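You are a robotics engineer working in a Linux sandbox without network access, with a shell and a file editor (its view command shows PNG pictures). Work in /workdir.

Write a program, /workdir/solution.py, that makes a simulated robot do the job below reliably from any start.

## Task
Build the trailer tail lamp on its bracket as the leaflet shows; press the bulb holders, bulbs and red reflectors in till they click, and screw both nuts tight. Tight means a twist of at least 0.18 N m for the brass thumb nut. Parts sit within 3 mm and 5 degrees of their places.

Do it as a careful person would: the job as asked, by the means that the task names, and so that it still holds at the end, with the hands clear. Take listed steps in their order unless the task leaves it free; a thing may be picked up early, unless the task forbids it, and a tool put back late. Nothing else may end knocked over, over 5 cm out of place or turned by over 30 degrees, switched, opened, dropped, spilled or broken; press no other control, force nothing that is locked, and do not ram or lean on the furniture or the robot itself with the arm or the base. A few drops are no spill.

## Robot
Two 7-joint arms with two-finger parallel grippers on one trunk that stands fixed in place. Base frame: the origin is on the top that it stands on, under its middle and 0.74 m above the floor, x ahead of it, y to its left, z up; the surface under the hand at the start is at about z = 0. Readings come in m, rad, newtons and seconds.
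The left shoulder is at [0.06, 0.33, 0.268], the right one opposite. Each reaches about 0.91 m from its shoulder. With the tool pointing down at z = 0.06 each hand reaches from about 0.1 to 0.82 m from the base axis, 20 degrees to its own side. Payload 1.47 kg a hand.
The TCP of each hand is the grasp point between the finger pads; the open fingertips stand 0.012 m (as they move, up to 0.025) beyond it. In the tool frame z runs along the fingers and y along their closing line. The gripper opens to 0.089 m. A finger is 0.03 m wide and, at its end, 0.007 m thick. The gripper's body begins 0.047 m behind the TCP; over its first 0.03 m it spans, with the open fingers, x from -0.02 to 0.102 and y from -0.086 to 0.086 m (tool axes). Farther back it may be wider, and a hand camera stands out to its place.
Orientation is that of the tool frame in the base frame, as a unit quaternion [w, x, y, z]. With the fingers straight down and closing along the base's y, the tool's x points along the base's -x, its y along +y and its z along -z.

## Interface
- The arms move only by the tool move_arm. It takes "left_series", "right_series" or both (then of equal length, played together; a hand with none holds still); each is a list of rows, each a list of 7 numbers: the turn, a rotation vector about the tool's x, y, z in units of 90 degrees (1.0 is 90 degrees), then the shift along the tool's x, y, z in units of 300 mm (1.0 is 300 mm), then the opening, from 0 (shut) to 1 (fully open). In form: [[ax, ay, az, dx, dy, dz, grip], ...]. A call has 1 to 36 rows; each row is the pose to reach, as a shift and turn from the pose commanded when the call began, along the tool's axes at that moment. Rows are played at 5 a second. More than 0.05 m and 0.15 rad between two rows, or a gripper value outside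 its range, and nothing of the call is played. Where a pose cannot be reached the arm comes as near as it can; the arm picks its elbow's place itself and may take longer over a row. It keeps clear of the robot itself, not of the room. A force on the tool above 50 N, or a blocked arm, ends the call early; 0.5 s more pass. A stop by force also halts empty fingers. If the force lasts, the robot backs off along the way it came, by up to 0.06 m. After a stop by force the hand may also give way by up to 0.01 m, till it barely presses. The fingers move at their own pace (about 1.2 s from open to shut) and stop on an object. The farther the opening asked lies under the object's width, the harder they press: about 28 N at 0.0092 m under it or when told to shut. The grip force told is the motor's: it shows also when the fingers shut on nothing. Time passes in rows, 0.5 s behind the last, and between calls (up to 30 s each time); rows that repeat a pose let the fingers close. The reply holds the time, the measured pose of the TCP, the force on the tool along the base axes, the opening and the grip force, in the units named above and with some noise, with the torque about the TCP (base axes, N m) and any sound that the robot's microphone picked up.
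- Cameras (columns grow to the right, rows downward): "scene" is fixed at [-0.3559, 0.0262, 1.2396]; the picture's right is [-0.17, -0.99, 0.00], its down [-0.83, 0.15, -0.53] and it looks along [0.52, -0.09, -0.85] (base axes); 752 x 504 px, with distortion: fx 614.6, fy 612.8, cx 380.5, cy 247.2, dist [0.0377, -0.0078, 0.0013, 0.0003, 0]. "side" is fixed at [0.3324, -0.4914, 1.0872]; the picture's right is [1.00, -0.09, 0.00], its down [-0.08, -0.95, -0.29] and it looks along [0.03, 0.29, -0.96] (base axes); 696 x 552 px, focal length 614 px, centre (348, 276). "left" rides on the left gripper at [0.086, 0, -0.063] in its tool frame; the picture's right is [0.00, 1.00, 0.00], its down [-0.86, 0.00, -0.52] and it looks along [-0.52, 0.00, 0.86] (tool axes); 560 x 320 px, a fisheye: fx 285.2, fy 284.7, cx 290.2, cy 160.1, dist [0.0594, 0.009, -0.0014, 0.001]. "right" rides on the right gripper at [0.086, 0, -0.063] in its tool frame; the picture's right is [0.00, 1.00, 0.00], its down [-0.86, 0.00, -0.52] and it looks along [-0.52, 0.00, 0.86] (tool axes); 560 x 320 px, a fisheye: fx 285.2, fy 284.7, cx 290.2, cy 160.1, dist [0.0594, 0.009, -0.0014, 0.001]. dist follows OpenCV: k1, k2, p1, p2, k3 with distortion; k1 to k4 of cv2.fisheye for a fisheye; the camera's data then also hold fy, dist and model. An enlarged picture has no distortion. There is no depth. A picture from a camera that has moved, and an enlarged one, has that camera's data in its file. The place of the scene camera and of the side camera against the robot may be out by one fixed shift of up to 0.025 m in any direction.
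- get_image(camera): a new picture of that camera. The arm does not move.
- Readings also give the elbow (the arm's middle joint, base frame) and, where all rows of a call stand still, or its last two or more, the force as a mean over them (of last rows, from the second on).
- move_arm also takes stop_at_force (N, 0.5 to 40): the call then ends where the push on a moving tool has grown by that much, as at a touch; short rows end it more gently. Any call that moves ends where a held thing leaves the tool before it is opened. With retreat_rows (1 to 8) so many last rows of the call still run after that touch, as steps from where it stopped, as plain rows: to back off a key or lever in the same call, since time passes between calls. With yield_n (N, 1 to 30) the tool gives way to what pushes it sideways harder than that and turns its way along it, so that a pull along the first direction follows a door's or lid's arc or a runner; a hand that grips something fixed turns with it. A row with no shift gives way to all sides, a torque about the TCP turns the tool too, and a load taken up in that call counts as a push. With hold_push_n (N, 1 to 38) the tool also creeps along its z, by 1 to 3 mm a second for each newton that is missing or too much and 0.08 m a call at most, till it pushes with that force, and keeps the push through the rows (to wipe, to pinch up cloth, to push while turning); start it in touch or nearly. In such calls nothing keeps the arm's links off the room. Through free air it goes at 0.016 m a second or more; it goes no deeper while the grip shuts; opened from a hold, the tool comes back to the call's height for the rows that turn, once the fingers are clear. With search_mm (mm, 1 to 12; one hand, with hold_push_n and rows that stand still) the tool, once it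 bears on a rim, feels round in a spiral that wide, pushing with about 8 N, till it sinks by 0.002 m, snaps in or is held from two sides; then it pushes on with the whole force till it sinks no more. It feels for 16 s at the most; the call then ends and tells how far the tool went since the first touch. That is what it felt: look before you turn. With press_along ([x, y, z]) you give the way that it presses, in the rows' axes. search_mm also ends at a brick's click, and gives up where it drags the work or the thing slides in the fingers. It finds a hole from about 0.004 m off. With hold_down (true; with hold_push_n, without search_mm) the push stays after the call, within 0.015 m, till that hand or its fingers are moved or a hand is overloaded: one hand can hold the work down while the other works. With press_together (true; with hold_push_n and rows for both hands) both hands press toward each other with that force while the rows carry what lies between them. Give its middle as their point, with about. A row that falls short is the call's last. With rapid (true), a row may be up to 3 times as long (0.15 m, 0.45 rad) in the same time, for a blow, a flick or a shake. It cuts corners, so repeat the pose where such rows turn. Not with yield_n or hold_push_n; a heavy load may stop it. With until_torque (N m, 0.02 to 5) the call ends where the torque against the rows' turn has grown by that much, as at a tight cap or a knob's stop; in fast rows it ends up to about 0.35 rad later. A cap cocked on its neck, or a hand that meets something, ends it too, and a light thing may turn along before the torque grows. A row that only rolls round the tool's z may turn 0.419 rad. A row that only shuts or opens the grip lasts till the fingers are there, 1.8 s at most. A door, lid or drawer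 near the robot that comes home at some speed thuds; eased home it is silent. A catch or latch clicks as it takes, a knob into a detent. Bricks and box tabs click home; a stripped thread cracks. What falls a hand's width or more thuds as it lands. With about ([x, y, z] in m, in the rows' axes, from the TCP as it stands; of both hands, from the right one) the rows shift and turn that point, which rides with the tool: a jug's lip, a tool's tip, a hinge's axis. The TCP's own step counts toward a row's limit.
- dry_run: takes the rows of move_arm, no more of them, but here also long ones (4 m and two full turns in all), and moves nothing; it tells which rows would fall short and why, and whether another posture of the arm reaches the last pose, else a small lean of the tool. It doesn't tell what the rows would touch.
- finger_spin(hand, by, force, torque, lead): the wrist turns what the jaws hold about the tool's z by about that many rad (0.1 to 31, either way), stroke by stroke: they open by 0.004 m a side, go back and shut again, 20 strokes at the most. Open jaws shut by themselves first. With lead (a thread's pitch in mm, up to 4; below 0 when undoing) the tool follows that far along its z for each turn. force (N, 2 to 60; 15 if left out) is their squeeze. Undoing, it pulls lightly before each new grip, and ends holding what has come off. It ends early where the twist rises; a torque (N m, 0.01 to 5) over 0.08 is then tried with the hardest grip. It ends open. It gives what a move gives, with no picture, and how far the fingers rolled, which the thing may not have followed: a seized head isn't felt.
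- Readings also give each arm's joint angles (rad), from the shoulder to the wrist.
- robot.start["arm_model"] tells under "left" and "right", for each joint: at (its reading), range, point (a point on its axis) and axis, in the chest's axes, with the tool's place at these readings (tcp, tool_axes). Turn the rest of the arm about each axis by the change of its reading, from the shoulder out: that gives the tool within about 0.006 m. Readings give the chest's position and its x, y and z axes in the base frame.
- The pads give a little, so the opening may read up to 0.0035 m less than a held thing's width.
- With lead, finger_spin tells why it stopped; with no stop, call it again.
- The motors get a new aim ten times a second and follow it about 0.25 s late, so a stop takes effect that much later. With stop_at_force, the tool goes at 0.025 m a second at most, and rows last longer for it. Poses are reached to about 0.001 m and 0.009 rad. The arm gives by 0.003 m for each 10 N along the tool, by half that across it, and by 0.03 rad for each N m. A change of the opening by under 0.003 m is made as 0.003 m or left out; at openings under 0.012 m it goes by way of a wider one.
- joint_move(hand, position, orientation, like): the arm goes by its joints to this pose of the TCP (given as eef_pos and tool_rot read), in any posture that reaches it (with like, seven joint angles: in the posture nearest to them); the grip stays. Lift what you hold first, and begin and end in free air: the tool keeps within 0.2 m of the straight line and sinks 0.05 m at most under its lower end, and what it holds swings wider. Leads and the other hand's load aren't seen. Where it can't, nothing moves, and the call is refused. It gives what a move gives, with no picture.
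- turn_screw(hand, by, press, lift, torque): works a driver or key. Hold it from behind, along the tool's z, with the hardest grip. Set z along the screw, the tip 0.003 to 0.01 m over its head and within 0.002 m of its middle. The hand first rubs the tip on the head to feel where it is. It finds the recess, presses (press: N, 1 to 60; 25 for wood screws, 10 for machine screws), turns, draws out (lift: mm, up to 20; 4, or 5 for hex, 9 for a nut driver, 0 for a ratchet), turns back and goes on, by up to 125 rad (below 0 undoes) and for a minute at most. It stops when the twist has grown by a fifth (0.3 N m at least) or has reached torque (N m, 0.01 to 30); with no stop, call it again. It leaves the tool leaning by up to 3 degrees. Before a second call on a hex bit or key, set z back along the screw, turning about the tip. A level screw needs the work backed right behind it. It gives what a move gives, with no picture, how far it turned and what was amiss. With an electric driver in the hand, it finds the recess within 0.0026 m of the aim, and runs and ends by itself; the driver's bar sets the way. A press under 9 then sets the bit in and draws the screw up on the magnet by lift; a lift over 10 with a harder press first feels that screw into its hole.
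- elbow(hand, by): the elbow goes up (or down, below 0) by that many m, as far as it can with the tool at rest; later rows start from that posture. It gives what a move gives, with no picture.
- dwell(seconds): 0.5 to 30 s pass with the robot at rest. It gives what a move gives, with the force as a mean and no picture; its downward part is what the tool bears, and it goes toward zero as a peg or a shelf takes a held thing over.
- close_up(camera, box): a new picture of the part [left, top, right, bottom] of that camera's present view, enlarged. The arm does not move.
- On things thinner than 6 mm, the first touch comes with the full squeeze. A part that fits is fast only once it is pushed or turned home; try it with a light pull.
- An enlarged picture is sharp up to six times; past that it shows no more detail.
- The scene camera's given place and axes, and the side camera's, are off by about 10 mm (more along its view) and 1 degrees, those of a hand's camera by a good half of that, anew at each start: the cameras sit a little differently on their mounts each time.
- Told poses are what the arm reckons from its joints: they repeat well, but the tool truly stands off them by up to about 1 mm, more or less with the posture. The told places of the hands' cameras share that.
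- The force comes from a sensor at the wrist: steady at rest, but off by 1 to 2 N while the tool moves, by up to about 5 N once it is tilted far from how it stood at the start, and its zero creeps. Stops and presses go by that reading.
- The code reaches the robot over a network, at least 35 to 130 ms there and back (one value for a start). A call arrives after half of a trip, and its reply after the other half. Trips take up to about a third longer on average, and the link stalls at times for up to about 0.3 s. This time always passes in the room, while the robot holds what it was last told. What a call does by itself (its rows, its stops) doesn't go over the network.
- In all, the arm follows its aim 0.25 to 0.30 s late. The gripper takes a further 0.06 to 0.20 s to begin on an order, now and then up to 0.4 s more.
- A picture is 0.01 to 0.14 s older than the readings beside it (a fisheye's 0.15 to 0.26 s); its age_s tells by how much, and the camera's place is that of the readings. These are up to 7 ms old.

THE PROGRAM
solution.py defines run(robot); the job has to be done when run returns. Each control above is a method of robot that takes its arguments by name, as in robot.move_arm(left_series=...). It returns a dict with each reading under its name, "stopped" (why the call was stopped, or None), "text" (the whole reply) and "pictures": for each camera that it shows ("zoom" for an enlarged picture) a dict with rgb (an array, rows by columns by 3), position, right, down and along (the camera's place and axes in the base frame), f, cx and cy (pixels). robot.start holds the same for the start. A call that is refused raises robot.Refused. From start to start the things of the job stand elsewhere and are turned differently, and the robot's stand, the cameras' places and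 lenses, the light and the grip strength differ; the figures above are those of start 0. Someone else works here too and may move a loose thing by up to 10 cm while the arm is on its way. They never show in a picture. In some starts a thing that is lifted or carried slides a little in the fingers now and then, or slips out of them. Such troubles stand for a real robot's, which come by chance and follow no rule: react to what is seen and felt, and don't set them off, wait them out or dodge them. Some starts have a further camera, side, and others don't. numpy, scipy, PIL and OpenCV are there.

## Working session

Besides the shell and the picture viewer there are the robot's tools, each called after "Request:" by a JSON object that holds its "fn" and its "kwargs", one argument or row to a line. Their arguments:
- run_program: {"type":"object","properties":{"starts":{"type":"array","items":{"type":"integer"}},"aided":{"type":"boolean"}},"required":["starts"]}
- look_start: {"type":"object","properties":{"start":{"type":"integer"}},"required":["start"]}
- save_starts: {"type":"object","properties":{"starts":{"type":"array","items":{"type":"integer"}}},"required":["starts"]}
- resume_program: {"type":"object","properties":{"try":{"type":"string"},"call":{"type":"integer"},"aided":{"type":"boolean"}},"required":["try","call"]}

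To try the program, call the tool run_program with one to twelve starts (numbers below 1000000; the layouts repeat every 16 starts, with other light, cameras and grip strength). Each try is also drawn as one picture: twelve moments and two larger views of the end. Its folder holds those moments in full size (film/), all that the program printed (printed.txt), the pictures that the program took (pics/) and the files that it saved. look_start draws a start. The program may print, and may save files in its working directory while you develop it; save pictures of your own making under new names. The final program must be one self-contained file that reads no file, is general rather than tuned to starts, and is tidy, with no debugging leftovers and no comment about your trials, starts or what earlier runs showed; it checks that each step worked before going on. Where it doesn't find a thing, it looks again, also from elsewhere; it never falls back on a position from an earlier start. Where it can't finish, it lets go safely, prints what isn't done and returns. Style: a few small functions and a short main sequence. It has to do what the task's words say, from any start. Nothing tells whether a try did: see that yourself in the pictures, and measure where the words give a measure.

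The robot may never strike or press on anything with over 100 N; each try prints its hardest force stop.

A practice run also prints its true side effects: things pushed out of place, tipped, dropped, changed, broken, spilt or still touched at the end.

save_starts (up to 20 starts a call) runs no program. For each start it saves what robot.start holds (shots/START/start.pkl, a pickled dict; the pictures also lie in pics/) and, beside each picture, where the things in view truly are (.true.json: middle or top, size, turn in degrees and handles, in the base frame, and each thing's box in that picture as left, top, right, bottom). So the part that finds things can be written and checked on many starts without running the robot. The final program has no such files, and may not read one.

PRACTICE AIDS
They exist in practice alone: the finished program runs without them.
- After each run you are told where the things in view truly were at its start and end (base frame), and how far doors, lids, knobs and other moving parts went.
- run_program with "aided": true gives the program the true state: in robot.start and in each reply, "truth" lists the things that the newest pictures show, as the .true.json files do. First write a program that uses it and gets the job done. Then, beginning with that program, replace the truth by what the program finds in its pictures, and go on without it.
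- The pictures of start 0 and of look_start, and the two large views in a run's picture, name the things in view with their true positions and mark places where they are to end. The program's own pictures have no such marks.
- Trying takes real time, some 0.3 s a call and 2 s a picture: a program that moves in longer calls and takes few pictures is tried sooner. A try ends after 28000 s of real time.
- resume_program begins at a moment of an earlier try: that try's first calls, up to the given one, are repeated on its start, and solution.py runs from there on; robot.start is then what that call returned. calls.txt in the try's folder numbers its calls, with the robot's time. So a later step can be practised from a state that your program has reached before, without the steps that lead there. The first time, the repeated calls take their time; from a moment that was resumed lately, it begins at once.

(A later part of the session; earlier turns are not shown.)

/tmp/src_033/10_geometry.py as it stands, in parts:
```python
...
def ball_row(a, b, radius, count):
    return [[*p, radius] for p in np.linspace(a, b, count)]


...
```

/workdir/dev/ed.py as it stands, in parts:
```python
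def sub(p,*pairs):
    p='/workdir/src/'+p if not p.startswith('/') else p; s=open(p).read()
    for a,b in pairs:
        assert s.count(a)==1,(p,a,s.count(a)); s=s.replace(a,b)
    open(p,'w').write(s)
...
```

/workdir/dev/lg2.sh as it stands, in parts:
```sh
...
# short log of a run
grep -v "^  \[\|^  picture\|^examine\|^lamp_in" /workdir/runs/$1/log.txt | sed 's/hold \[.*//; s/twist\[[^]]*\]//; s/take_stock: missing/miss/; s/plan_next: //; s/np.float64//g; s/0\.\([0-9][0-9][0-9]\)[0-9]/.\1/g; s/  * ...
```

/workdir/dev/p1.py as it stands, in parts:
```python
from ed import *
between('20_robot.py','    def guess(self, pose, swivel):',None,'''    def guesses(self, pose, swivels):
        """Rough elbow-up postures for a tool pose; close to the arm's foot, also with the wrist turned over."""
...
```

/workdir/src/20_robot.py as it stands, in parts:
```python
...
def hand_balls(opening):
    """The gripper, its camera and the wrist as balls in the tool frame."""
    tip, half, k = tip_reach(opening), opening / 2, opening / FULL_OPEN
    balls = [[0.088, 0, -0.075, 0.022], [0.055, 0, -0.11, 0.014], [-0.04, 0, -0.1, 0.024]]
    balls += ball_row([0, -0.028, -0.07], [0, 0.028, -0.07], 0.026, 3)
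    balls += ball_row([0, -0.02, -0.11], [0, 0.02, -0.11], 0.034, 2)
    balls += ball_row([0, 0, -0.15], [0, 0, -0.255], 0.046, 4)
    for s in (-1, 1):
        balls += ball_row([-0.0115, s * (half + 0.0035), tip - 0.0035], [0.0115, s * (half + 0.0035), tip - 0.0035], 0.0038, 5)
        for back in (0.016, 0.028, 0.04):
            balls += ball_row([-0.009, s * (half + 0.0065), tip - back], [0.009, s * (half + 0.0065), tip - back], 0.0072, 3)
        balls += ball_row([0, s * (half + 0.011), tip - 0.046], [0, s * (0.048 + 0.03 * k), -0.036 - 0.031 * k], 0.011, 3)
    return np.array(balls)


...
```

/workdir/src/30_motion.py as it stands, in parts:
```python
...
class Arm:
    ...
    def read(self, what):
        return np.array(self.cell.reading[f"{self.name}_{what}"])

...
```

View /tmp/a.png

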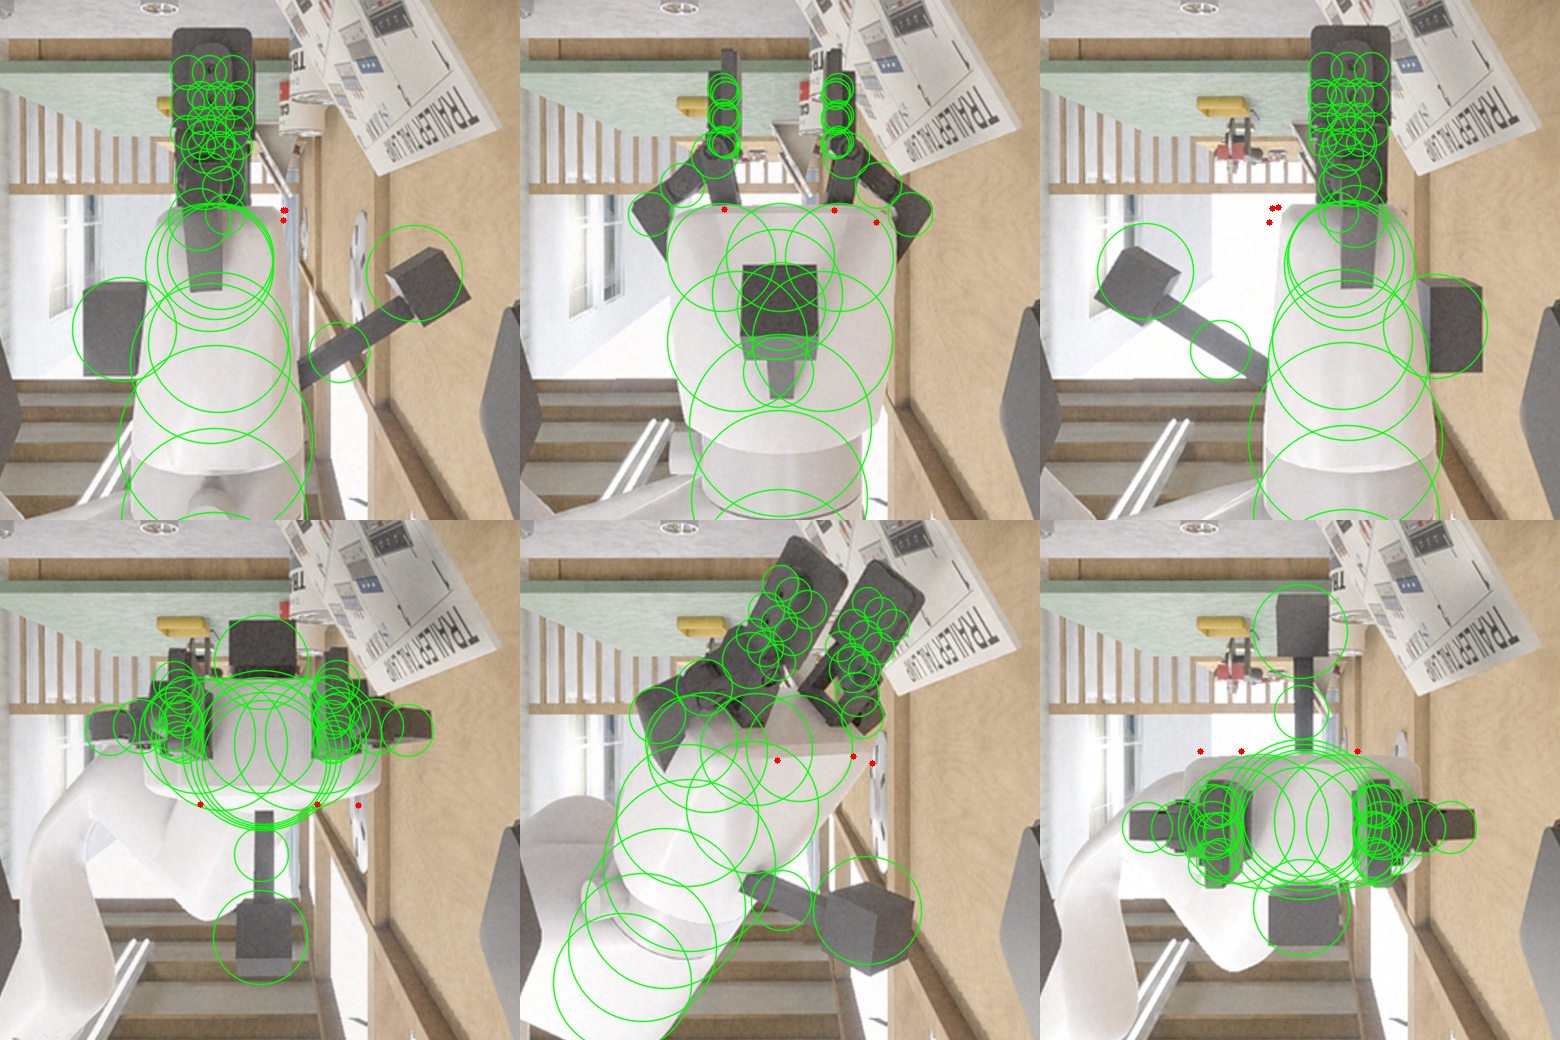

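```bash
cd /workdir/dev; python3 - <<'E'
exec(open('ed.py').read())
sub('20_robot.py',('''    for s in (-1, 1):
        balls += ball_row([-0.0115''','''    for s in (-1, 1):
        balls += ball_row([s * 0.017, -0.038, -0.056], [s * 0.017, 0.038, -0.056], 0.011, 6)
        balls += ball_row([-0.0115'''))
E
export OMP_NUM_THREADS=1 OPENBLAS_NUM_THREADS=1; timeout 560 python3 -u t89.py 2>&1 | sed 's/np.float64//g' > /tmp/o89 & timeout 500 python3 -u t95.py | cut -c1-220; wait; cat /tmp/o89; cat t20.py | tail -n +12
```

```text
_start97 181 the red hold sl0.97 tip z 29 stud  []
_start97 196 the red hold sl0.93 tip z 23 stud  []
start123 340 the red bulb sl0.47 tip z 4 stud [ 30.5  23.9 -47.3] ['bracket 4 b39', 'red bulb 8 b22', 'cup 7 b0']
start123 353 the red bulb sl0.41 tip z 12 stud [ 30.5  23.1 -47.4] ['bracket 4 b39', 'gasket 10 b48', 'red bulb 10 b45']
start123 375 the red bulb sl0.42 tip z 7 stud [ 30.8  40.8 -52.5] ['bracket 1 b40', 'red bulb 8 b22']
033_start118 0 True right 5.1 sl 0.39 yaw -0.39 tx 0.0091 [ 1.1  0.3 -1.6  2.7 -2.9 -0.9  2.7] [(5.7), (3.0), (2.8), (3.8), (7.2)] 36s
   press right sl 0.40 yaw -0.52 [ 1.1  0.2 -1.6  2.7 -2.9 -0.9  2.9] [(1.4), (-0.8)] 1.7
033_start118 -0.001 True right 5.9 sl 0.39 yaw -0.39 tx 0.0091 [ 1.1  0.3 -1.6  2.7 -2.9 -0.9  2.7] [(4.8), (2.1), (1.8), (2.8), (6.2)] 39s
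   press right sl 0.80 yaw 1.57 [-0.5  0.4 -0.7  2.6 -2.6 -1.1 -0.2] [(-0.5), (-2.5)] 0.0
033_start118 0.001 True right 4.8 sl 0.39 yaw -0.39 tx 0.0091 [ 1.1  0.3 -1.6  2.7 -2.9 -0.9  2.7] [(6.6), (3.9), (3.7), (4.8), (8.2)] 37s
   press right sl 0.40 yaw -0.52 [ 1.1  0.2 -1.6  2.7 -2.9 -0.9  2.9] [(2.2), (0.1)] 2.5
033_start113 0 True right 5.4 sl 0.39 yaw -0.39 tx 0.0091 [ 1.1  0.3 -1.6  2.7 -2.9 -0.9  2.7] [(5.3), (2.7), (2.4), (3.5), (6.8)] 40s
   press right sl 0.40 yaw -0.52 [ 1.1  0.2 -1.6  2.7 -2.9 -0.9  2.9] [(1.3), (-0.9)] 1.6
033_start113 -0.001 True right 6.4 sl 0.39 yaw -0.39 tx 0.0091 [ 1.1  0.3 -1.6  2.7 -2.9 -0.9  2.7] [(4.4), (1.7), (1.5), (2.5), (5.9)] 39s
   press right sl 0.40 yaw -0.52 [ 1.1  0.2 -1.6  2.7 -2.9 -0.9  2.9] [(0.4), (-1.7)] 0.8
033_start113 0.001 True right 4.9 sl 0.39 yaw -0.39 tx 0.0091 [ 1.1  0.3 -1.6  2.7 -2.9 -0.9  2.7] [(6.2), (3.6), (3.4), (4.4), (7.8)] 39s
   press right sl 0.40 yaw -0.52 [ 1.1  0.2 -1.6  2.7 -2.9 -0.9  2.9] [(2.1), (-0.0)] 2.4
            t=[t for t in T if t['name']==n.replace(' ',' lamp ')][0]
            if not P or np.linalg.norm(p.middle-t['centre'])>.01: p.pose=upright(np.array(t['centre'])-[0,0,.0095],np.radians(t['yaw']))@LYING
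    lf=c.parts[1]
    if (c.lamp.inverse()@lf.pose.p)[1]>.3: lf.pose=c.lamp@upright([-.069,.176,0])
    c.keep_out={"wall": block(c.lamp, (-2, 2), (0.39, 1), (0, 2))}
    for a in c.arms: a.choose_rest()
    return c
def job(d):
    c=world(d); out=[]; t0=time.time()
    for st in STEPS:
        part=min([p for p in c.parts if p.kind is st.kind and not p.fitted],key=lambda p:np.linalg.norm(p.middle-st.seat(c.lamp).p)); s=st.kind.name.split()[-1][:4]; t=time.time(); whim=0; note=False
        try:
            for k in range(6):
                plan,fitting=plan_next(c,part,st,whim); a=plan.arm; s+=f' {a.name[0]}{plan.cost:.1f}'+(f'/{slant(plan.source@plan.hold):.1f}' if slant(plan.source@plan.hold)>.05 else '')+(f'\\{slant(plan.target@plan.hold):.1f}' if slant(plan.target@plan.hold)>.05 else '')
                note|=plan.cost>3.5
                try:
                    a.plan=plan; a.set_fingers(plan.opening); go(a,plan.above_source); a.move(plan.source@plan.grab); a.set_fingers(plan.width); a.load,a.in_hand,part.pose=part,plan.hold.inverse(),None
                    a.move(raised(a.aim,.06)); go(a,plan.above_target); a.move(plan.target@plan.hold); let_go(a); part.pose=plan.target
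                except Trouble as e: s+=' NOWAY'+'+'*bool(a.load); a.load=None; part.pose=plan.source; whim+=.3; note=True; continue
                if fitting: break
            else: s+=' LOOP'; note=True
            part.pose=st.seat(c.lamp)
            if st.finish is press_home: a,T=work_above(c,part,part.pose.p[2]+st.kind.shape.skin[:,2].max(),st.fingers,np.arange(-3,7)*.2); s+=f" P{a.name[0]}{slant(T):.1f}"; note|=slant(T)>.3
            if st.finish is screw_tight: a,T=work_above(c,part,part.pose.p[2]+.014,.036); s+=f" S{a.name[0]}"+"f"*int(abs(a.joints[4])>2)
        except (Trouble,Stuck) as e:
            s+=f' FAIL({e}) at {part.pose and part.pose.p.round(3)}'; note=True
            for a in c.arms: a.load=None
        part.pose,part.fitted=st.seat(c.lamp),True
        if note: out.append(s+(f' [{time.time()-t:.0f}s]' if time.time()-t>20 else ''))
        if os.environ.get("V"): print(d[-2:],s,round(time.time()-t),flush=True)
    return d[-2:],round(time.time()-t0),'; '.join(out)
if __name__=='__main__':
    with Pool(2,maxtasksperchild=1) as p:
        for r in p.imap(job,[r for r in RUNS if r[-2:] in sys.argv[1:]] or RUNS): print(*r,flush=True)
```

```bash
cd /workdir; wc -l src/*.py; cat dev/mk.sh; cat src/80_planning.py
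```

```text
  181 src/10_geometry.py
  119 src/20_robot.py
  257 src/30_motion.py
  121 src/40_looking.py
  254 src/50_shapes.py
  116 src/60_seeing.py
  254 src/70_world.py
  196 src/80_planning.py
  235 src/85_handling.py
   93 src/89_main.py
 1826 total
#!/bin/bash
# mk.sh exp.py : library + dev tools + experiment -> solution.py
cd /workdir; cat src/[0-8]*.py dev/devtools.py "$@" > solution.py; python3 -m py_compile solution.py
# ---------------------------------------------------------------- choosing how to move a part

HOVER = 0.07


def slant(tool):
    return np.pi - tool.tilt


def backed(tool, way):
    """A tool pose drawn back along the fingers."""
    return raised(tool, way) if slant(tool) < 0.1 else tool.shifted(-way * tool.R[:, 2])


def floor_under(kind, pose, blocks=()):
    """The part's pose above the lowest level that the fingertips may reach beside it."""
    skin = pose @ kind.shape.skin
    margin = min(0.002, np.ptp(skin[:, 2]) / 10, np.ptp(kind.shape.skin[:, 2]) / 10)
    return pose.shifted(-UP * max(ground_under(blocks, skin) + margin, skin[:, 2].min() + min(kind.grip.lowest, margin)))


def holds(grip, floors):
    """Tool poses in a part's frame that grip it well and keep the fingertips above the floors, each with a cost."""
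    line, length = np.linspace(*grip.band, 24)[:, None] * UP, np.ptp(grip.band)
    offsets = grid((-0.012, 0.012), (-0.015, 0.028), 0.0005)[:, [0, 2, 1]]
    for lean in around(32)[:17]:
        axes = downward([0, 0, 0], 0, lean).R
        tips = line.mean(0) + offsets @ axes.T
        corners = tips[:, None] + oblong((-15, 15), np.array([-1, 1]) * (grip.width / MM / 2 + 12), 0)[1:] @ axes.T
        clear = np.all([(floor @ grip.frame @ corners)[..., 2].min(1) > -1e-6 for floor in floors], 0)
        clear &= corners[..., 2].min(1) - 0.05 * max(0.0, axes[2, 2]) > grip.ever
        across, _, ahead = np.moveaxis((line - tips[:, None]) @ axes, -1, 0)
        covered = length * ((np.abs(across) < 0.013) & (ahead < -0.0005)).mean(1) * clear
        merit = covered + clear * (0.05 * offsets[:, 2] - 0.1 * np.abs(offsets[:, 0]))
        best = np.argmax(merit)
        for k in {best, *[np.argmax(merit - 9 * np.abs(offsets[:, 0] - x)) for x in (-0.009, 0.0, 0.009)]}:
            if covered[k] > min(0.004, 0.33 * length):
                hold = grip.frame @ Pose(tips[k] - tip_reach(grip.width) * axes[:, 2], axes)
                cost = max(0.0, 1 - covered[k] / min(length, 0.012)) + 20 * abs(offsets[k, 0]) + 0.8 * (k != best)
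                yield from [(cost, hold), (cost, hold.spun(np.pi))]


def reach(arm, tools, back, openings, but):
    """At which of the tool poses an arm can work, coming from back(tool): numbers, costs, and postures back there."""
    hand = np.concatenate([hand_balls(opening) for opening in openings])
    hand[hand[:, 3] > 0.01, 3] += 0.003
    q, numbers = arm.postures(tools)
    deep, least, backs = q, np.ones((len(q), 3)), [back(tool).p - tool.p for tool in tools]
    for share in (0.0, 0.1, 0.4, 1.0):
        if not len(q):
            break
        q, true = arm.chain.solve([tools[k].shifted(share * backs[k]) for k in numbers], q)
        room = arm.clearance(q, hand, but)
        true &= (room > [0.0003, 0.001, -0.0005]).all(1) & (np.abs(q - deep).max(1) < 1.0)
        q, deep, numbers, least = q[true], deep[true], numbers[true], np.minimum(least, room if share else 1.0)[true]
    tight = np.clip(1 - least[:, [0, 1, 1]] / [0.007, 0.02, 0.006], 0, 1) ** 2 @ [1.5, 1.0, 10.0]
    return numbers, tight + np.maximum(arm.awkwardness(deep), arm.awkwardness(q)), q


@dataclass
class Taking:
    """One way for an arm to take a part: the tool in the part's frame as the fingers close (grab), and after (hold)."""
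    cost: float
    arm: Arm
    part: Part
    grab: Pose
    hold: Pose
    width: float
    opening: float

    @cached_property
    def approaches(self):
        """The poses of the part that the arm can take it in, with costs and the postures to come from."""
        sources = self.part.kind.alike(self.part.pose, 24)
        tools = [source @ self.grab for source in sources]
        numbers, costs, postures = reach(self.arm, tools, lambda tool: backed(tool, HOVER), (self.opening, self.width), [self.part])
        return [sources[k] for k in numbers], costs, postures


@dataclass
class Plan(Taking):
    """One pick and place: the part's poses at both ends, and the arm's postures above them."""
    source: Pose
    target: Pose
    above_source: np.ndarray
    above_target: np.ndarray


def grips(part):
    """Grips for a part, each with a cost, the pose that it counts as having (in its own frame) and a height to keep off the floor.

    One that lies may be taken aslant, as the fingers turn it straight; one that fell among things, with the very tips.
    A strip that leans counts as swung most of the way down about its low edge.
    """
    kind, pose, straight = part.kind, part.pose, Pose(np.zeros(3))
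    if kind.leans(pose):
        lean = 0.65 * turn_vector(pose.R.T @ turn(UP * pose.yaw))
        straight = kind.turned(straight, lean).shifted(-pose.R[2] * abs(lean[0]) * kind.grip.width / 2)
    for cost, grip in [(0.0, kind.grip)] + [(1.5, kind.spare_grip)] * bool(kind.spare_grip):
        yield from [(cost, grip, straight, 0.0)] + [(cost + 1.5, grip, straight, 0.007)] * part.handled
    if kind.round and lies(pose):
        for skew, roll in ((0, 0.2), (0, -0.2), (0.2, 0), (-0.2, 0), (0.35, 0), (-0.35, 0), (0.5, 0), (-0.5, 0)):
            yield 0.5 + 3 * abs(roll) + 12 * skew ** 2, kind.grip, kind.turned(straight, [skew, 0, roll]), 0.0


def takings(cell, part, stance, floor, steepest, whim):
    """The ways to take a part so that it can be put down in a stance, the best first."""
    shape, found = part.kind.shape, []
    for extra, grip, aslant, height in grips(part):
        pose, room = part.pose @ aslant, grip.width + 0.8 * np.ptp(shape.skin[:, 2]) * abs(turn_vector(aslant.R)[0]) * part.kind.round
        for cost, hold in holds(grip, [floor_under(part.kind, pose, cell.blocks([part])).shifted(-UP * height), floor]):
            slants, grazing = (slant(pose @ hold), slant(stance @ hold)), max(0.0, 0.6 + (pose @ hold @ CAMERA).R[2, 2])
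            if slants[0] < 1.25 and slants[1] < steepest:
                cost += extra + slants[0] ** 2 + (1.25 * slants[1] / steepest) ** 2 + 3 * grazing * part.handled
                found += [Taking(cost + narrow + 0.3 * arm.resting + whim * cell.random.random(), arm, part, aslant @ hold, hold, grip.width, room + play)
                          for narrow, play in ((0.0, 0.018), (0.7, 0.009)) for arm in cell.arms]
    return sorted(found, key=lambda taking: taking.cost)


def plan_move(ways, targets, extra, rise, whim):
    """The best way to bring a part to one of the target poses, or None."""
    best = None
    for way in ways:
        if best and way.cost > best.cost - 0.25:
            break
        (sources, taking, start), arm, random = way.approaches, way.arm, way.arm.cell.random
        if sources:
            tools = [target @ way.hold for target in targets]
            k, placing, end = reach(arm, tools, lambda tool: raised(tool, rise), (way.width + 0.009, way.width), [way.part])
            total = way.cost + taking[:, None] + placing + extra[k] + 0.06 * np.linalg.norm((start[:, None] - end) * JOINT_WEIGHTS, axis=2)
            total += whim * random.random((len(sources), 1)) + whim * random.random(len(k))
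            if len(k) and (not best or total.min() < best.cost):
                a, b = np.unravel_index(np.argmin(total), total.shape)
                best = Plan(total[a, b], arm, way.part, way.grab, way.hold, way.width, way.opening, sources[a], targets[k[b]], start[a], end[b])
    return best


def plan_fitting(cell, part, step, whim):
    """A move straight to the part's seat, or None."""
    targets = part.kind.alike(step.seat(cell.lamp).shifted(UP * step.play), 48)
    ways = takings(cell, part, targets[0], upright([0, 0, -part.kind.grip.lowest]), 0.62, whim)
    return plan_move(ways, targets, np.zeros(len(targets)), max(step.entry + 0.025, 0.055), whim)


def free_spots(cell, part, seat):
    """Open places on the bench, near the part and easy for an arm that can also work at the seat; with costs."""
    spots = cell.lamp @ grid((-0.58, 0.58), (-0.33, 0.33), 0.02)
    size = np.ptp(part.kind.shape.skin, axis=0).max() / 2
    room = gap(np.c_[spots, np.full(len(spots), size)][:, None], [*cell.own, *cell.blocks([part]), *cell.keep_out.values()])
    reaches = [np.linalg.norm(np.r_[[seat.p], spots][:, :2] - arm.chain.shoulder[:2], axis=1) for arm in cell.arms]
    awkward = np.maximum(np.abs(np.array(reaches) - 0.46) - 0.17, 0)
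    cost = 8 * (awkward[:, 1:] + awkward[:, :1]).min(0) + 20 * np.maximum(0, 0.06 - room) + 100 * (room < 0.012)
    cost += 10 * np.maximum(0, 0.2 - spots[:, 0]) + 1.5 * np.linalg.norm(spots - (part.middle if part.pose else seat.p), axis=1) + np.linalg.norm(spots - seat.p, axis=1)
    for _ in range(24):
        k = np.argmin(cost)
        if cost[k] < 100:
            yield spots[k], cost[k]
        cost[np.linalg.norm(spots - spots[k], axis=1) < 0.07] = np.inf


def hard_to_raise(cell, pose):
    """A cost for a lying part whose top points where a leaning hand would have little room or reach."""
    wrist = pose.p + 0.2 * (pose.R[:, 2] + UP)
    off = min(abs(np.hypot(*(wrist - arm.chain.shoulder)[:2]) - 0.44) for arm in cell.arms)
    return 8 * max(0.0, off - 0.08) + 30 * (0.1 - gap(np.r_[wrist, 0.05][None], cell.own + cell.blocks()))


def plan_via(cell, part, step, whim, tilts):
    """The first of the moves that bring a part to its seat by way of open places, where it rests at the given tilts; or None."""
    if not tilts:
        return plan_fitting(cell, part, step, whim)
    spots, stance = list(free_spots(cell, part, step.seat(cell.lamp))), part.kind.resting(tilts[0])
    ways = takings(cell, part, stance, floor_under(part.kind, stance), 1.25, whim)
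    for group in [spots[k:k + 4] for k in range(0, len(spots), 4)]:
        targets = [upright(spot, yaw) @ stance for spot, _ in group for yaw in around(12)]
        costs = np.repeat([cost for _, cost in group], 12) + [hard_to_raise(cell, target) if tilts[0] else 0.0 for target in targets]
        plan = plan_move(ways, targets, costs, 0.06, whim)
        if plan:
            here, part.pose = part.pose, plan.target
            onward, part.pose = plan_via(cell, part, step, 0.0, tilts[1:]), here
            if onward:
                return plan
    return None


def plan_next(cell, part, step, whim):
    """The next move for a part, and whether it leads to the seat. One that has fallen over is righted in stages."""
    stages = [tilt for tilt in (0.0, part.kind.tilts[0], np.pi) if tilt < part.pose.tilt + 0.8]
    for count in range(int(part.kind.leans(part.pose)), len(stages) + 1):
        plan = plan_via(cell, part, step, whim, stages[:count][::-1])
        if plan:
            return plan, count == 0
    part.miss()
    raise Trouble(f"no arm can take the {part} from where it seems to lie")
```

```bash
cd /workdir; cat src/85_handling.py; cat dev/t89.py
```

```text
# ---------------------------------------------------------------- handling the parts

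def go(arm, posture):
    if not arm.travel(posture):
        raise Trouble(f"the {arm.name} arm finds no way")


def look_close(arm, kind, pose):
    return View(arm, pose @ kind.shape.middle, 0.4 if kind.round else 0.7)


def pick_up(cell, part, plan):
    """Look at the part from just above, grip it and lift it. False where it lies too far off the plan."""
    arm, kind = plan.arm, part.kind
    arm.set_fingers(plan.opening)
    go(arm, plan.above_source)
    view, blocks = look_close(arm, kind, plan.source), cell.blocks([part])
    rivals = part.guesses(view, blocks, post(part.middle - UP, 0.04, 2)) if part.handled else []
    fits = [examine([view], kind, grounded(cell, part, p), blocks, height=0.0002) for p in [plan.source, *rivals]]
    score, pose = max(fits, key=lambda f: f[0] + 0.08 * (f is fits[0]))
    if score < 0.8 * SURE:
        part.lose()
        update(cell, view)
        raise Trouble(f"the {part} does not show where it was last seen")
    part.pose = pose
    if np.abs(pose @ kind.shape.skin - plan.source @ kind.shape.skin).max() > 0.005:
        return False
    tool = pose @ plan.grab
    arm.home_in(backed(tool, 0.05))
    if arm.feel(tool.p - backed(tool, 0.05).p, 5, 0.005) and (tool.p - arm.pose.p) @ tool.R[:, 2] > 0.002:
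        part.miss()
        raise Trouble(f"the fingers met something beside the {part}")
    arm.correct(tool)
    arm.set_fingers(0)
    part.handled = True
    if abs(arm.opening + 0.0005 - plan.width) > 0.003:
        arm.set_fingers(plan.opening)
        part.miss()
        raise Trouble(f"the fingers did not close on the {part}")
    arm.load, arm.in_hand = part, plan.hold.inverse().shifted((tool.p - arm.pose.p) @ tool.R * [1, 0, 1])
    part.lose()
    arm.move(raised(tool, 0.06), 0.015)
    return True


def check_load(arm, doubt=0):
    """Take a picture of what the hand holds and see how far it has slid down; with doubt, also sideways."""
    kind, tool = arm.load.kind, arm.pose
    held, across, found = tool @ arm.in_hand, tool.R[:, 1], []
    view, axes = View(arm, held @ kind.shape.middle, 0.7), np.array([np.cross(across, UP), across, UP]).T
    aside, down, lean = ((0.0001, 0.003, 0.002), (0.002, 0.0002, 0.002), (0.002, 0.002, 0.03))[doubt]
    spread = [aside, 0.002, down, 0.002, lean if kind.round else 0.03, 0.003]
    for drop in (0.0, 0.004, 0.008):
        pose = fit([view], kind.shape, held.shifted(-UP * drop), spread, np.array([3, 2, 1.5, 1, 0.6, 0.4]) * MM, axes=axes)
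        clear = match_edges(view, kind.shape, pose, 0.0005, ())[2]
        found.append((clear.sum() / max(len(clear), 1) - 10 * np.linalg.norm(pose.p - held.p), pose))
    score, pose = max(found, key=lambda f: f[0])
    if score > HUNCH:
        arm.in_hand = tool.inverse() @ pose.shifted(UP * min(0.0, held.p[2] - pose.p[2]))
    return view


def lamp_in(view, blocks):
    """The bracket's pose as the arm that took the view has to reckon it, just here."""
    cell = view.arm.cell
    spread, reaches = [0.001, 0.001, 0.0005, 0.002, 0.002, 0.003], np.array([2, 1.5, 1, 0.6, 0.5]) * MM
    return fit([view], BRACKET.shape, cell.lamp, spread, reaches, cell.blocks([first(cell, BRACKET)]) + blocks)


def let_go(arm):
    part, arm.load = arm.load, None
    part.pose = squared(part.kind, arm.pose @ arm.in_hand)
    arm.set_fingers(arm.plan.width + 0.009)
    arm.move(arm.hover or raised(arm.aim, HOVER), 0.015)


def set_down(arm, target):
    """Lower the load onto the bench in the target pose, and let go."""
    part = arm.load
    check_load(arm)
    arm.move((target @ arm.in_hand.inverse()).shifted(UP * 0.02))
    if not arm.feel(-UP * 0.03, 2.5, 0.0015):
        raise Trouble(f"the {part} did not meet the bench")
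    let_go(arm)
    part.pose = target


def insert(arm, step, target):
    """Lower the load into its seat, giving way or feeling round for the way in where it catches; and let go."""
    cell, part = arm.cell, arm.load
    for attempt in range(3):
        view = check_load(arm, attempt)
        lamp = lamp_in(view, part.kind.shape.blocks(arm.pose @ arm.in_hand))
        seat = Pose(step.seat(lamp).p, turn(UP * (lamp.yaw - cell.lamp.yaw)) @ target.R)
        tool = seat @ arm.in_hand.inverse()
        brink = tool.shifted(UP * (step.entry + 0.001))
        arm.home_in(raised(brink, 0.007))
        if not arm.feel(brink.p - raised(brink, 0.007).p):
            arm.feel(-UP * (step.entry + 0.005))
        for way_in in [{"yield_n": 1}] * part.kind.round + [{"search_mm": 3 + attempt}]:
            if arm.pose.p[2] - tool.p[2] > step.play:
                arm.push(7, 3, **way_in)
                arm.push(1.5, 1.5, yield_n=1)
        if arm.pose.p[2] - tool.p[2] < step.play:
            let_go(arm)
            part.pose = seat
            return
        arm.move(tool.shifted(UP * step.entry), 0.012)
        arm.move(arm.hover)
    raise Trouble(f"the {part} does not go into its seat")


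def check_seat(arm, part, step):
    """Look at a part that should be in its seat, if need be from other sides too, and take its pose from the picture."""
    cell, kind, seat = arm.cell, part.kind, step.seat(arm.cell.lamp)
    for attempt in range(4):
        view = look_at(cell.arms, part.middle, 0.2, 0.6, 0.6, whim=2.0) if attempt else look_close(arm, kind, seat)
        fits = [examine([view], kind, seat.shifted(UP * z), cell.blocks([part]), 0.0006, 0.003, 0.02)
                for z in (0, 0.003, 0.006, step.entry) if view]
        score, pose = max(fits, key=lambda f: f[0], default=(0.0, None))
        if score > HUNCH:
            part.pose = pose
            return
    part.lose()


def come_over(cell, part, tools, costs, opening):
    """Bring an empty hand over the best of some tool poses at a part. Gives the arm and that pose."""
    found = []
    for arm in cell.arms:
        numbers, more, postures = reach(arm, tools, lambda tool: raised(tool, 0.05), (opening,), [part])
        found += zip(np.array(costs)[numbers] + more + 0.1 * arm.distance(postures) + 0.5 * arm.resting, [arm] * len(more), numbers, postures)
    for _, arm, k, posture in sorted(found, key=lambda f: f[0])[:4]:
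        arm.set_fingers(opening)
        if arm.travel(posture):
            return arm, tools[k]
    raise Trouble(f"no arm can work at the {part}")


def work_above(cell, part, height, opening, leans=(0.0,)):
    """Bring an empty hand over a part in its seat. Gives the arm, and the tool pose with the fingertips at a height."""
    spot, tools, costs = [*part.pose.p[:2], height] + 0.004 * outward(part.pose.p), [], []
    for yaw, lean in itertools.product(cell.lamp.yaw + around(24), leans):
        tool = downward([0, 0, 0], yaw, lean)
        tools.append(tool.shifted(spot - tool @ [-0.014 * np.sign(lean), 0, tip_reach(opening)]))
        costs.append(10 * abs(lean))
    return come_over(cell, part, tools, costs, opening)


def press_home(cell, part, step):
    """Push on the part with the fingertips, harder and harder, till it clicks or is felt to be home."""
    top = step.seat(cell.lamp).p[2] + part.kind.shape.skin[:, 2].max()
    arm, tool = work_above(cell, part, top, step.fingers, np.arange(-3, 7) * 0.2)
    arm.home_in(raised(tool, step.entry + 0.003))
    clicks = cell.clicks
    if arm.feel(tool.p - raised(tool, step.entry + 0.008).p, 3) and arm.pose.p[2] - tool.p[2] < step.play + 0.003:
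        for force in (12, 17, 22, 27, 32, 38, 38):
            if cell.clicks == clicks:
                arm.push(force, 2, yield_n=1.2)
        arm.push(1.5, 2.5, yield_n=1.2)
        part.fast = cell.clicks > clicks or abs(arm.pose.p[2] - tool.p[2]) < 0.0005
    arm.move(arm.hover, 0.015)
    return arm


def screw_tight(cell, part, step):
    """Spin the nut down its stud till the twist reaches its mark, from a fresh posture for every two turns."""
    for _ in range(7):
        arm, tool = work_above(cell, part, step.place[2] + 0.01, 0.036)
        arm.move(tool.shifted(UP * 0.025))
        arm.home_in(tool)
        reply = arm.heed(cell.call("finger_spin", hand=arm.name, by=4 * np.pi, lead=1.25, torque=0.25), None)
        part.fast = "rose to the torque" in reply["text"]
        arm.set_fingers(0.036)
        arm.move(Pose(arm.hover.p, arm.aim.R), 0.015)
        if part.fast:
            break
    return arm


def push_clear(cell, part):
    """Push a part that cannot be gripped where it is toward more room, with the shut fingers."""
    balls, middle, tools, costs = part.kind.shape.balls(part.pose), part.middle, [], []
    height = max(ground_under(cell.blocks([part]), balls[:, :3]), balls[:, 2].min()) + 0.3 * np.ptp(balls[:, 2])
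    walls = [b for b in cell.own + cell.blocks([part]) if b.top > height]
    for way, spin in itertools.product(level(part.pose.yaw + around(24)), around(4)):
        behind = middle + way * (((balls[:, :3] - middle) @ way).min() - 0.018)
        tools.append(downward([*behind[:2], height + tip_reach(0)], heading(way) + spin))
        room = sum(gap(balls + [*(distance * way), 0], walls) for distance in (0.007, 0.02, 0.035))
        costs.append(0.5 * abs(np.cos(spin)) - 60 * room + cell.random.random())
    part.misses.append(middle)
    arm, tool = come_over(cell, part, tools, costs, 0.0)
    part.handled = True
    part.lose()
    arm.home_in(tool.shifted(UP * 0.04))
    if arm.feel(-UP * 0.04, 3, 0.004):
        arm.move(arm.aim.shifted(UP * 0.0015))
    arm.feel(unit((middle - tool.p) * [1, 1, 0]) * 0.042, 5, 0.004)
    arm.move(arm.aim.shifted(UP * 0.05), 0.015)


def put_back(plan):
    """Set a load down again: where it came from, else on an open place, else gently on whatever is below."""
    arm, part = plan.arm, plan.arm.load
    stance = plan.source.shifted(-plan.source.p * [1, 1, 0] - UP * (plan.source @ part.kind.shape.skin)[:, 2].min())
    spots = itertools.islice(free_spots(arm.cell, part, plan.source), 6)
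    targets = [plan.source] + [upright(spot, yaw) @ stance for spot, _ in spots for yaw in around(12)]
    tools = [target @ plan.hold for target in targets]
    numbers, costs, postures = reach(arm, tools, lambda tool: raised(tool, 0.06), (plan.opening,), [part])
    for k in np.argsort(costs + 2 * (numbers > 0))[:6]:
        if arm.travel(postures[k]):
            return set_down(arm, targets[numbers[k]])
    with suppress(OutOfReach):
        arm.feel(-UP * arm.aim.p[2], 2.5, 0.005)
    let_go(arm)
    part.lose()


def recover(cell, trouble):
    """After a trouble: back off, and free the hand of what it still holds."""
    print(f"{trouble}; trying again")
    for arm in cell.arms:
        for attempt in range(4):
            try:
                with suppress(OutOfReach):
                    arm.move(arm.hover or raised(arm.aim, 0.02 * (not arm.resting)), 0.015)
                if arm.load:
                    put_back(arm.plan)
                break
            except (Trouble, cell.robot.Refused):
                arm.hover = None
        if arm.load:
            raise Stuck(f"the {arm.load} cannot be set down")


exec(open('rec.py').read()); import time
np.set_printoptions(suppress=True,linewidth=200,precision=4)
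def true(P,w):
    C=np.array([P@[0,s*(w/2+.0024),tip_reach(w)-.0075] for s in(-1,1)]); C2=np.array([P@[0,s*(w/2+.0014),tip_reach(w)-.013] for s in(-1,1)])
    return round(1000*min((np.linalg.norm(C-[.0778,-.3309,.0534],axis=1)-.0805).min(),(np.linalg.norm(C2-[.068,-.3255,.061],axis=1)-.0954).min()),1)
for d in ('033_start118','033_start113'):
  for dx in (0,-.001,.001):
    c=state(d,19); st=STEPS[19]; part=[p for p in c.parts if p.kind is REFLECTOR and not p.fitted][0]
    for p in c.parts:
        if p.fitted or p.kind is BRACKET: p.pose=p.pose.shifted([dx,0,0])
    c.lamp=c.lamp.shifted([dx,0,0]); t0=time.time()
    plan,fit_=plan_next(c,part,st,0); tool=plan.target.shifted(-UP*st.play)@plan.hold; brink=tool.shifted(UP*.008)
    print(d,dx,fit_,plan.arm.name,'%.1f'%plan.cost,'sl %.2f yaw %.2f'%(slant(tool),tool.yaw),'tx %.4f'%(plan.hold@[0,0,tip_reach(.04)])[0],plan.above_target.round(1),[true(p,.04) for p in(tool,brink,raised(brink,.007),raised(brink,.02),raised(brink,.035))],'%.0fs'%(time.time()-t0))
    part.pose=st.seat(c.lamp); c.robot.setq('right',plan.above_target); c.reading=dict(c.robot.r); a=c.arms[1]; a.aim=a.pose; a.resting=False
    a,tool=work_above(c,part,part.pose.p[2]+.0142,.016,np.arange(-3,7)*.2); print('   press',a.name,'sl %.2f yaw %.2f'%(slant(tool),tool.yaw),a.joints.round(1),[true(tool.shifted(UP*z),.016) for z in (0,.01)],true(raised(tool,.01),.016))
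```

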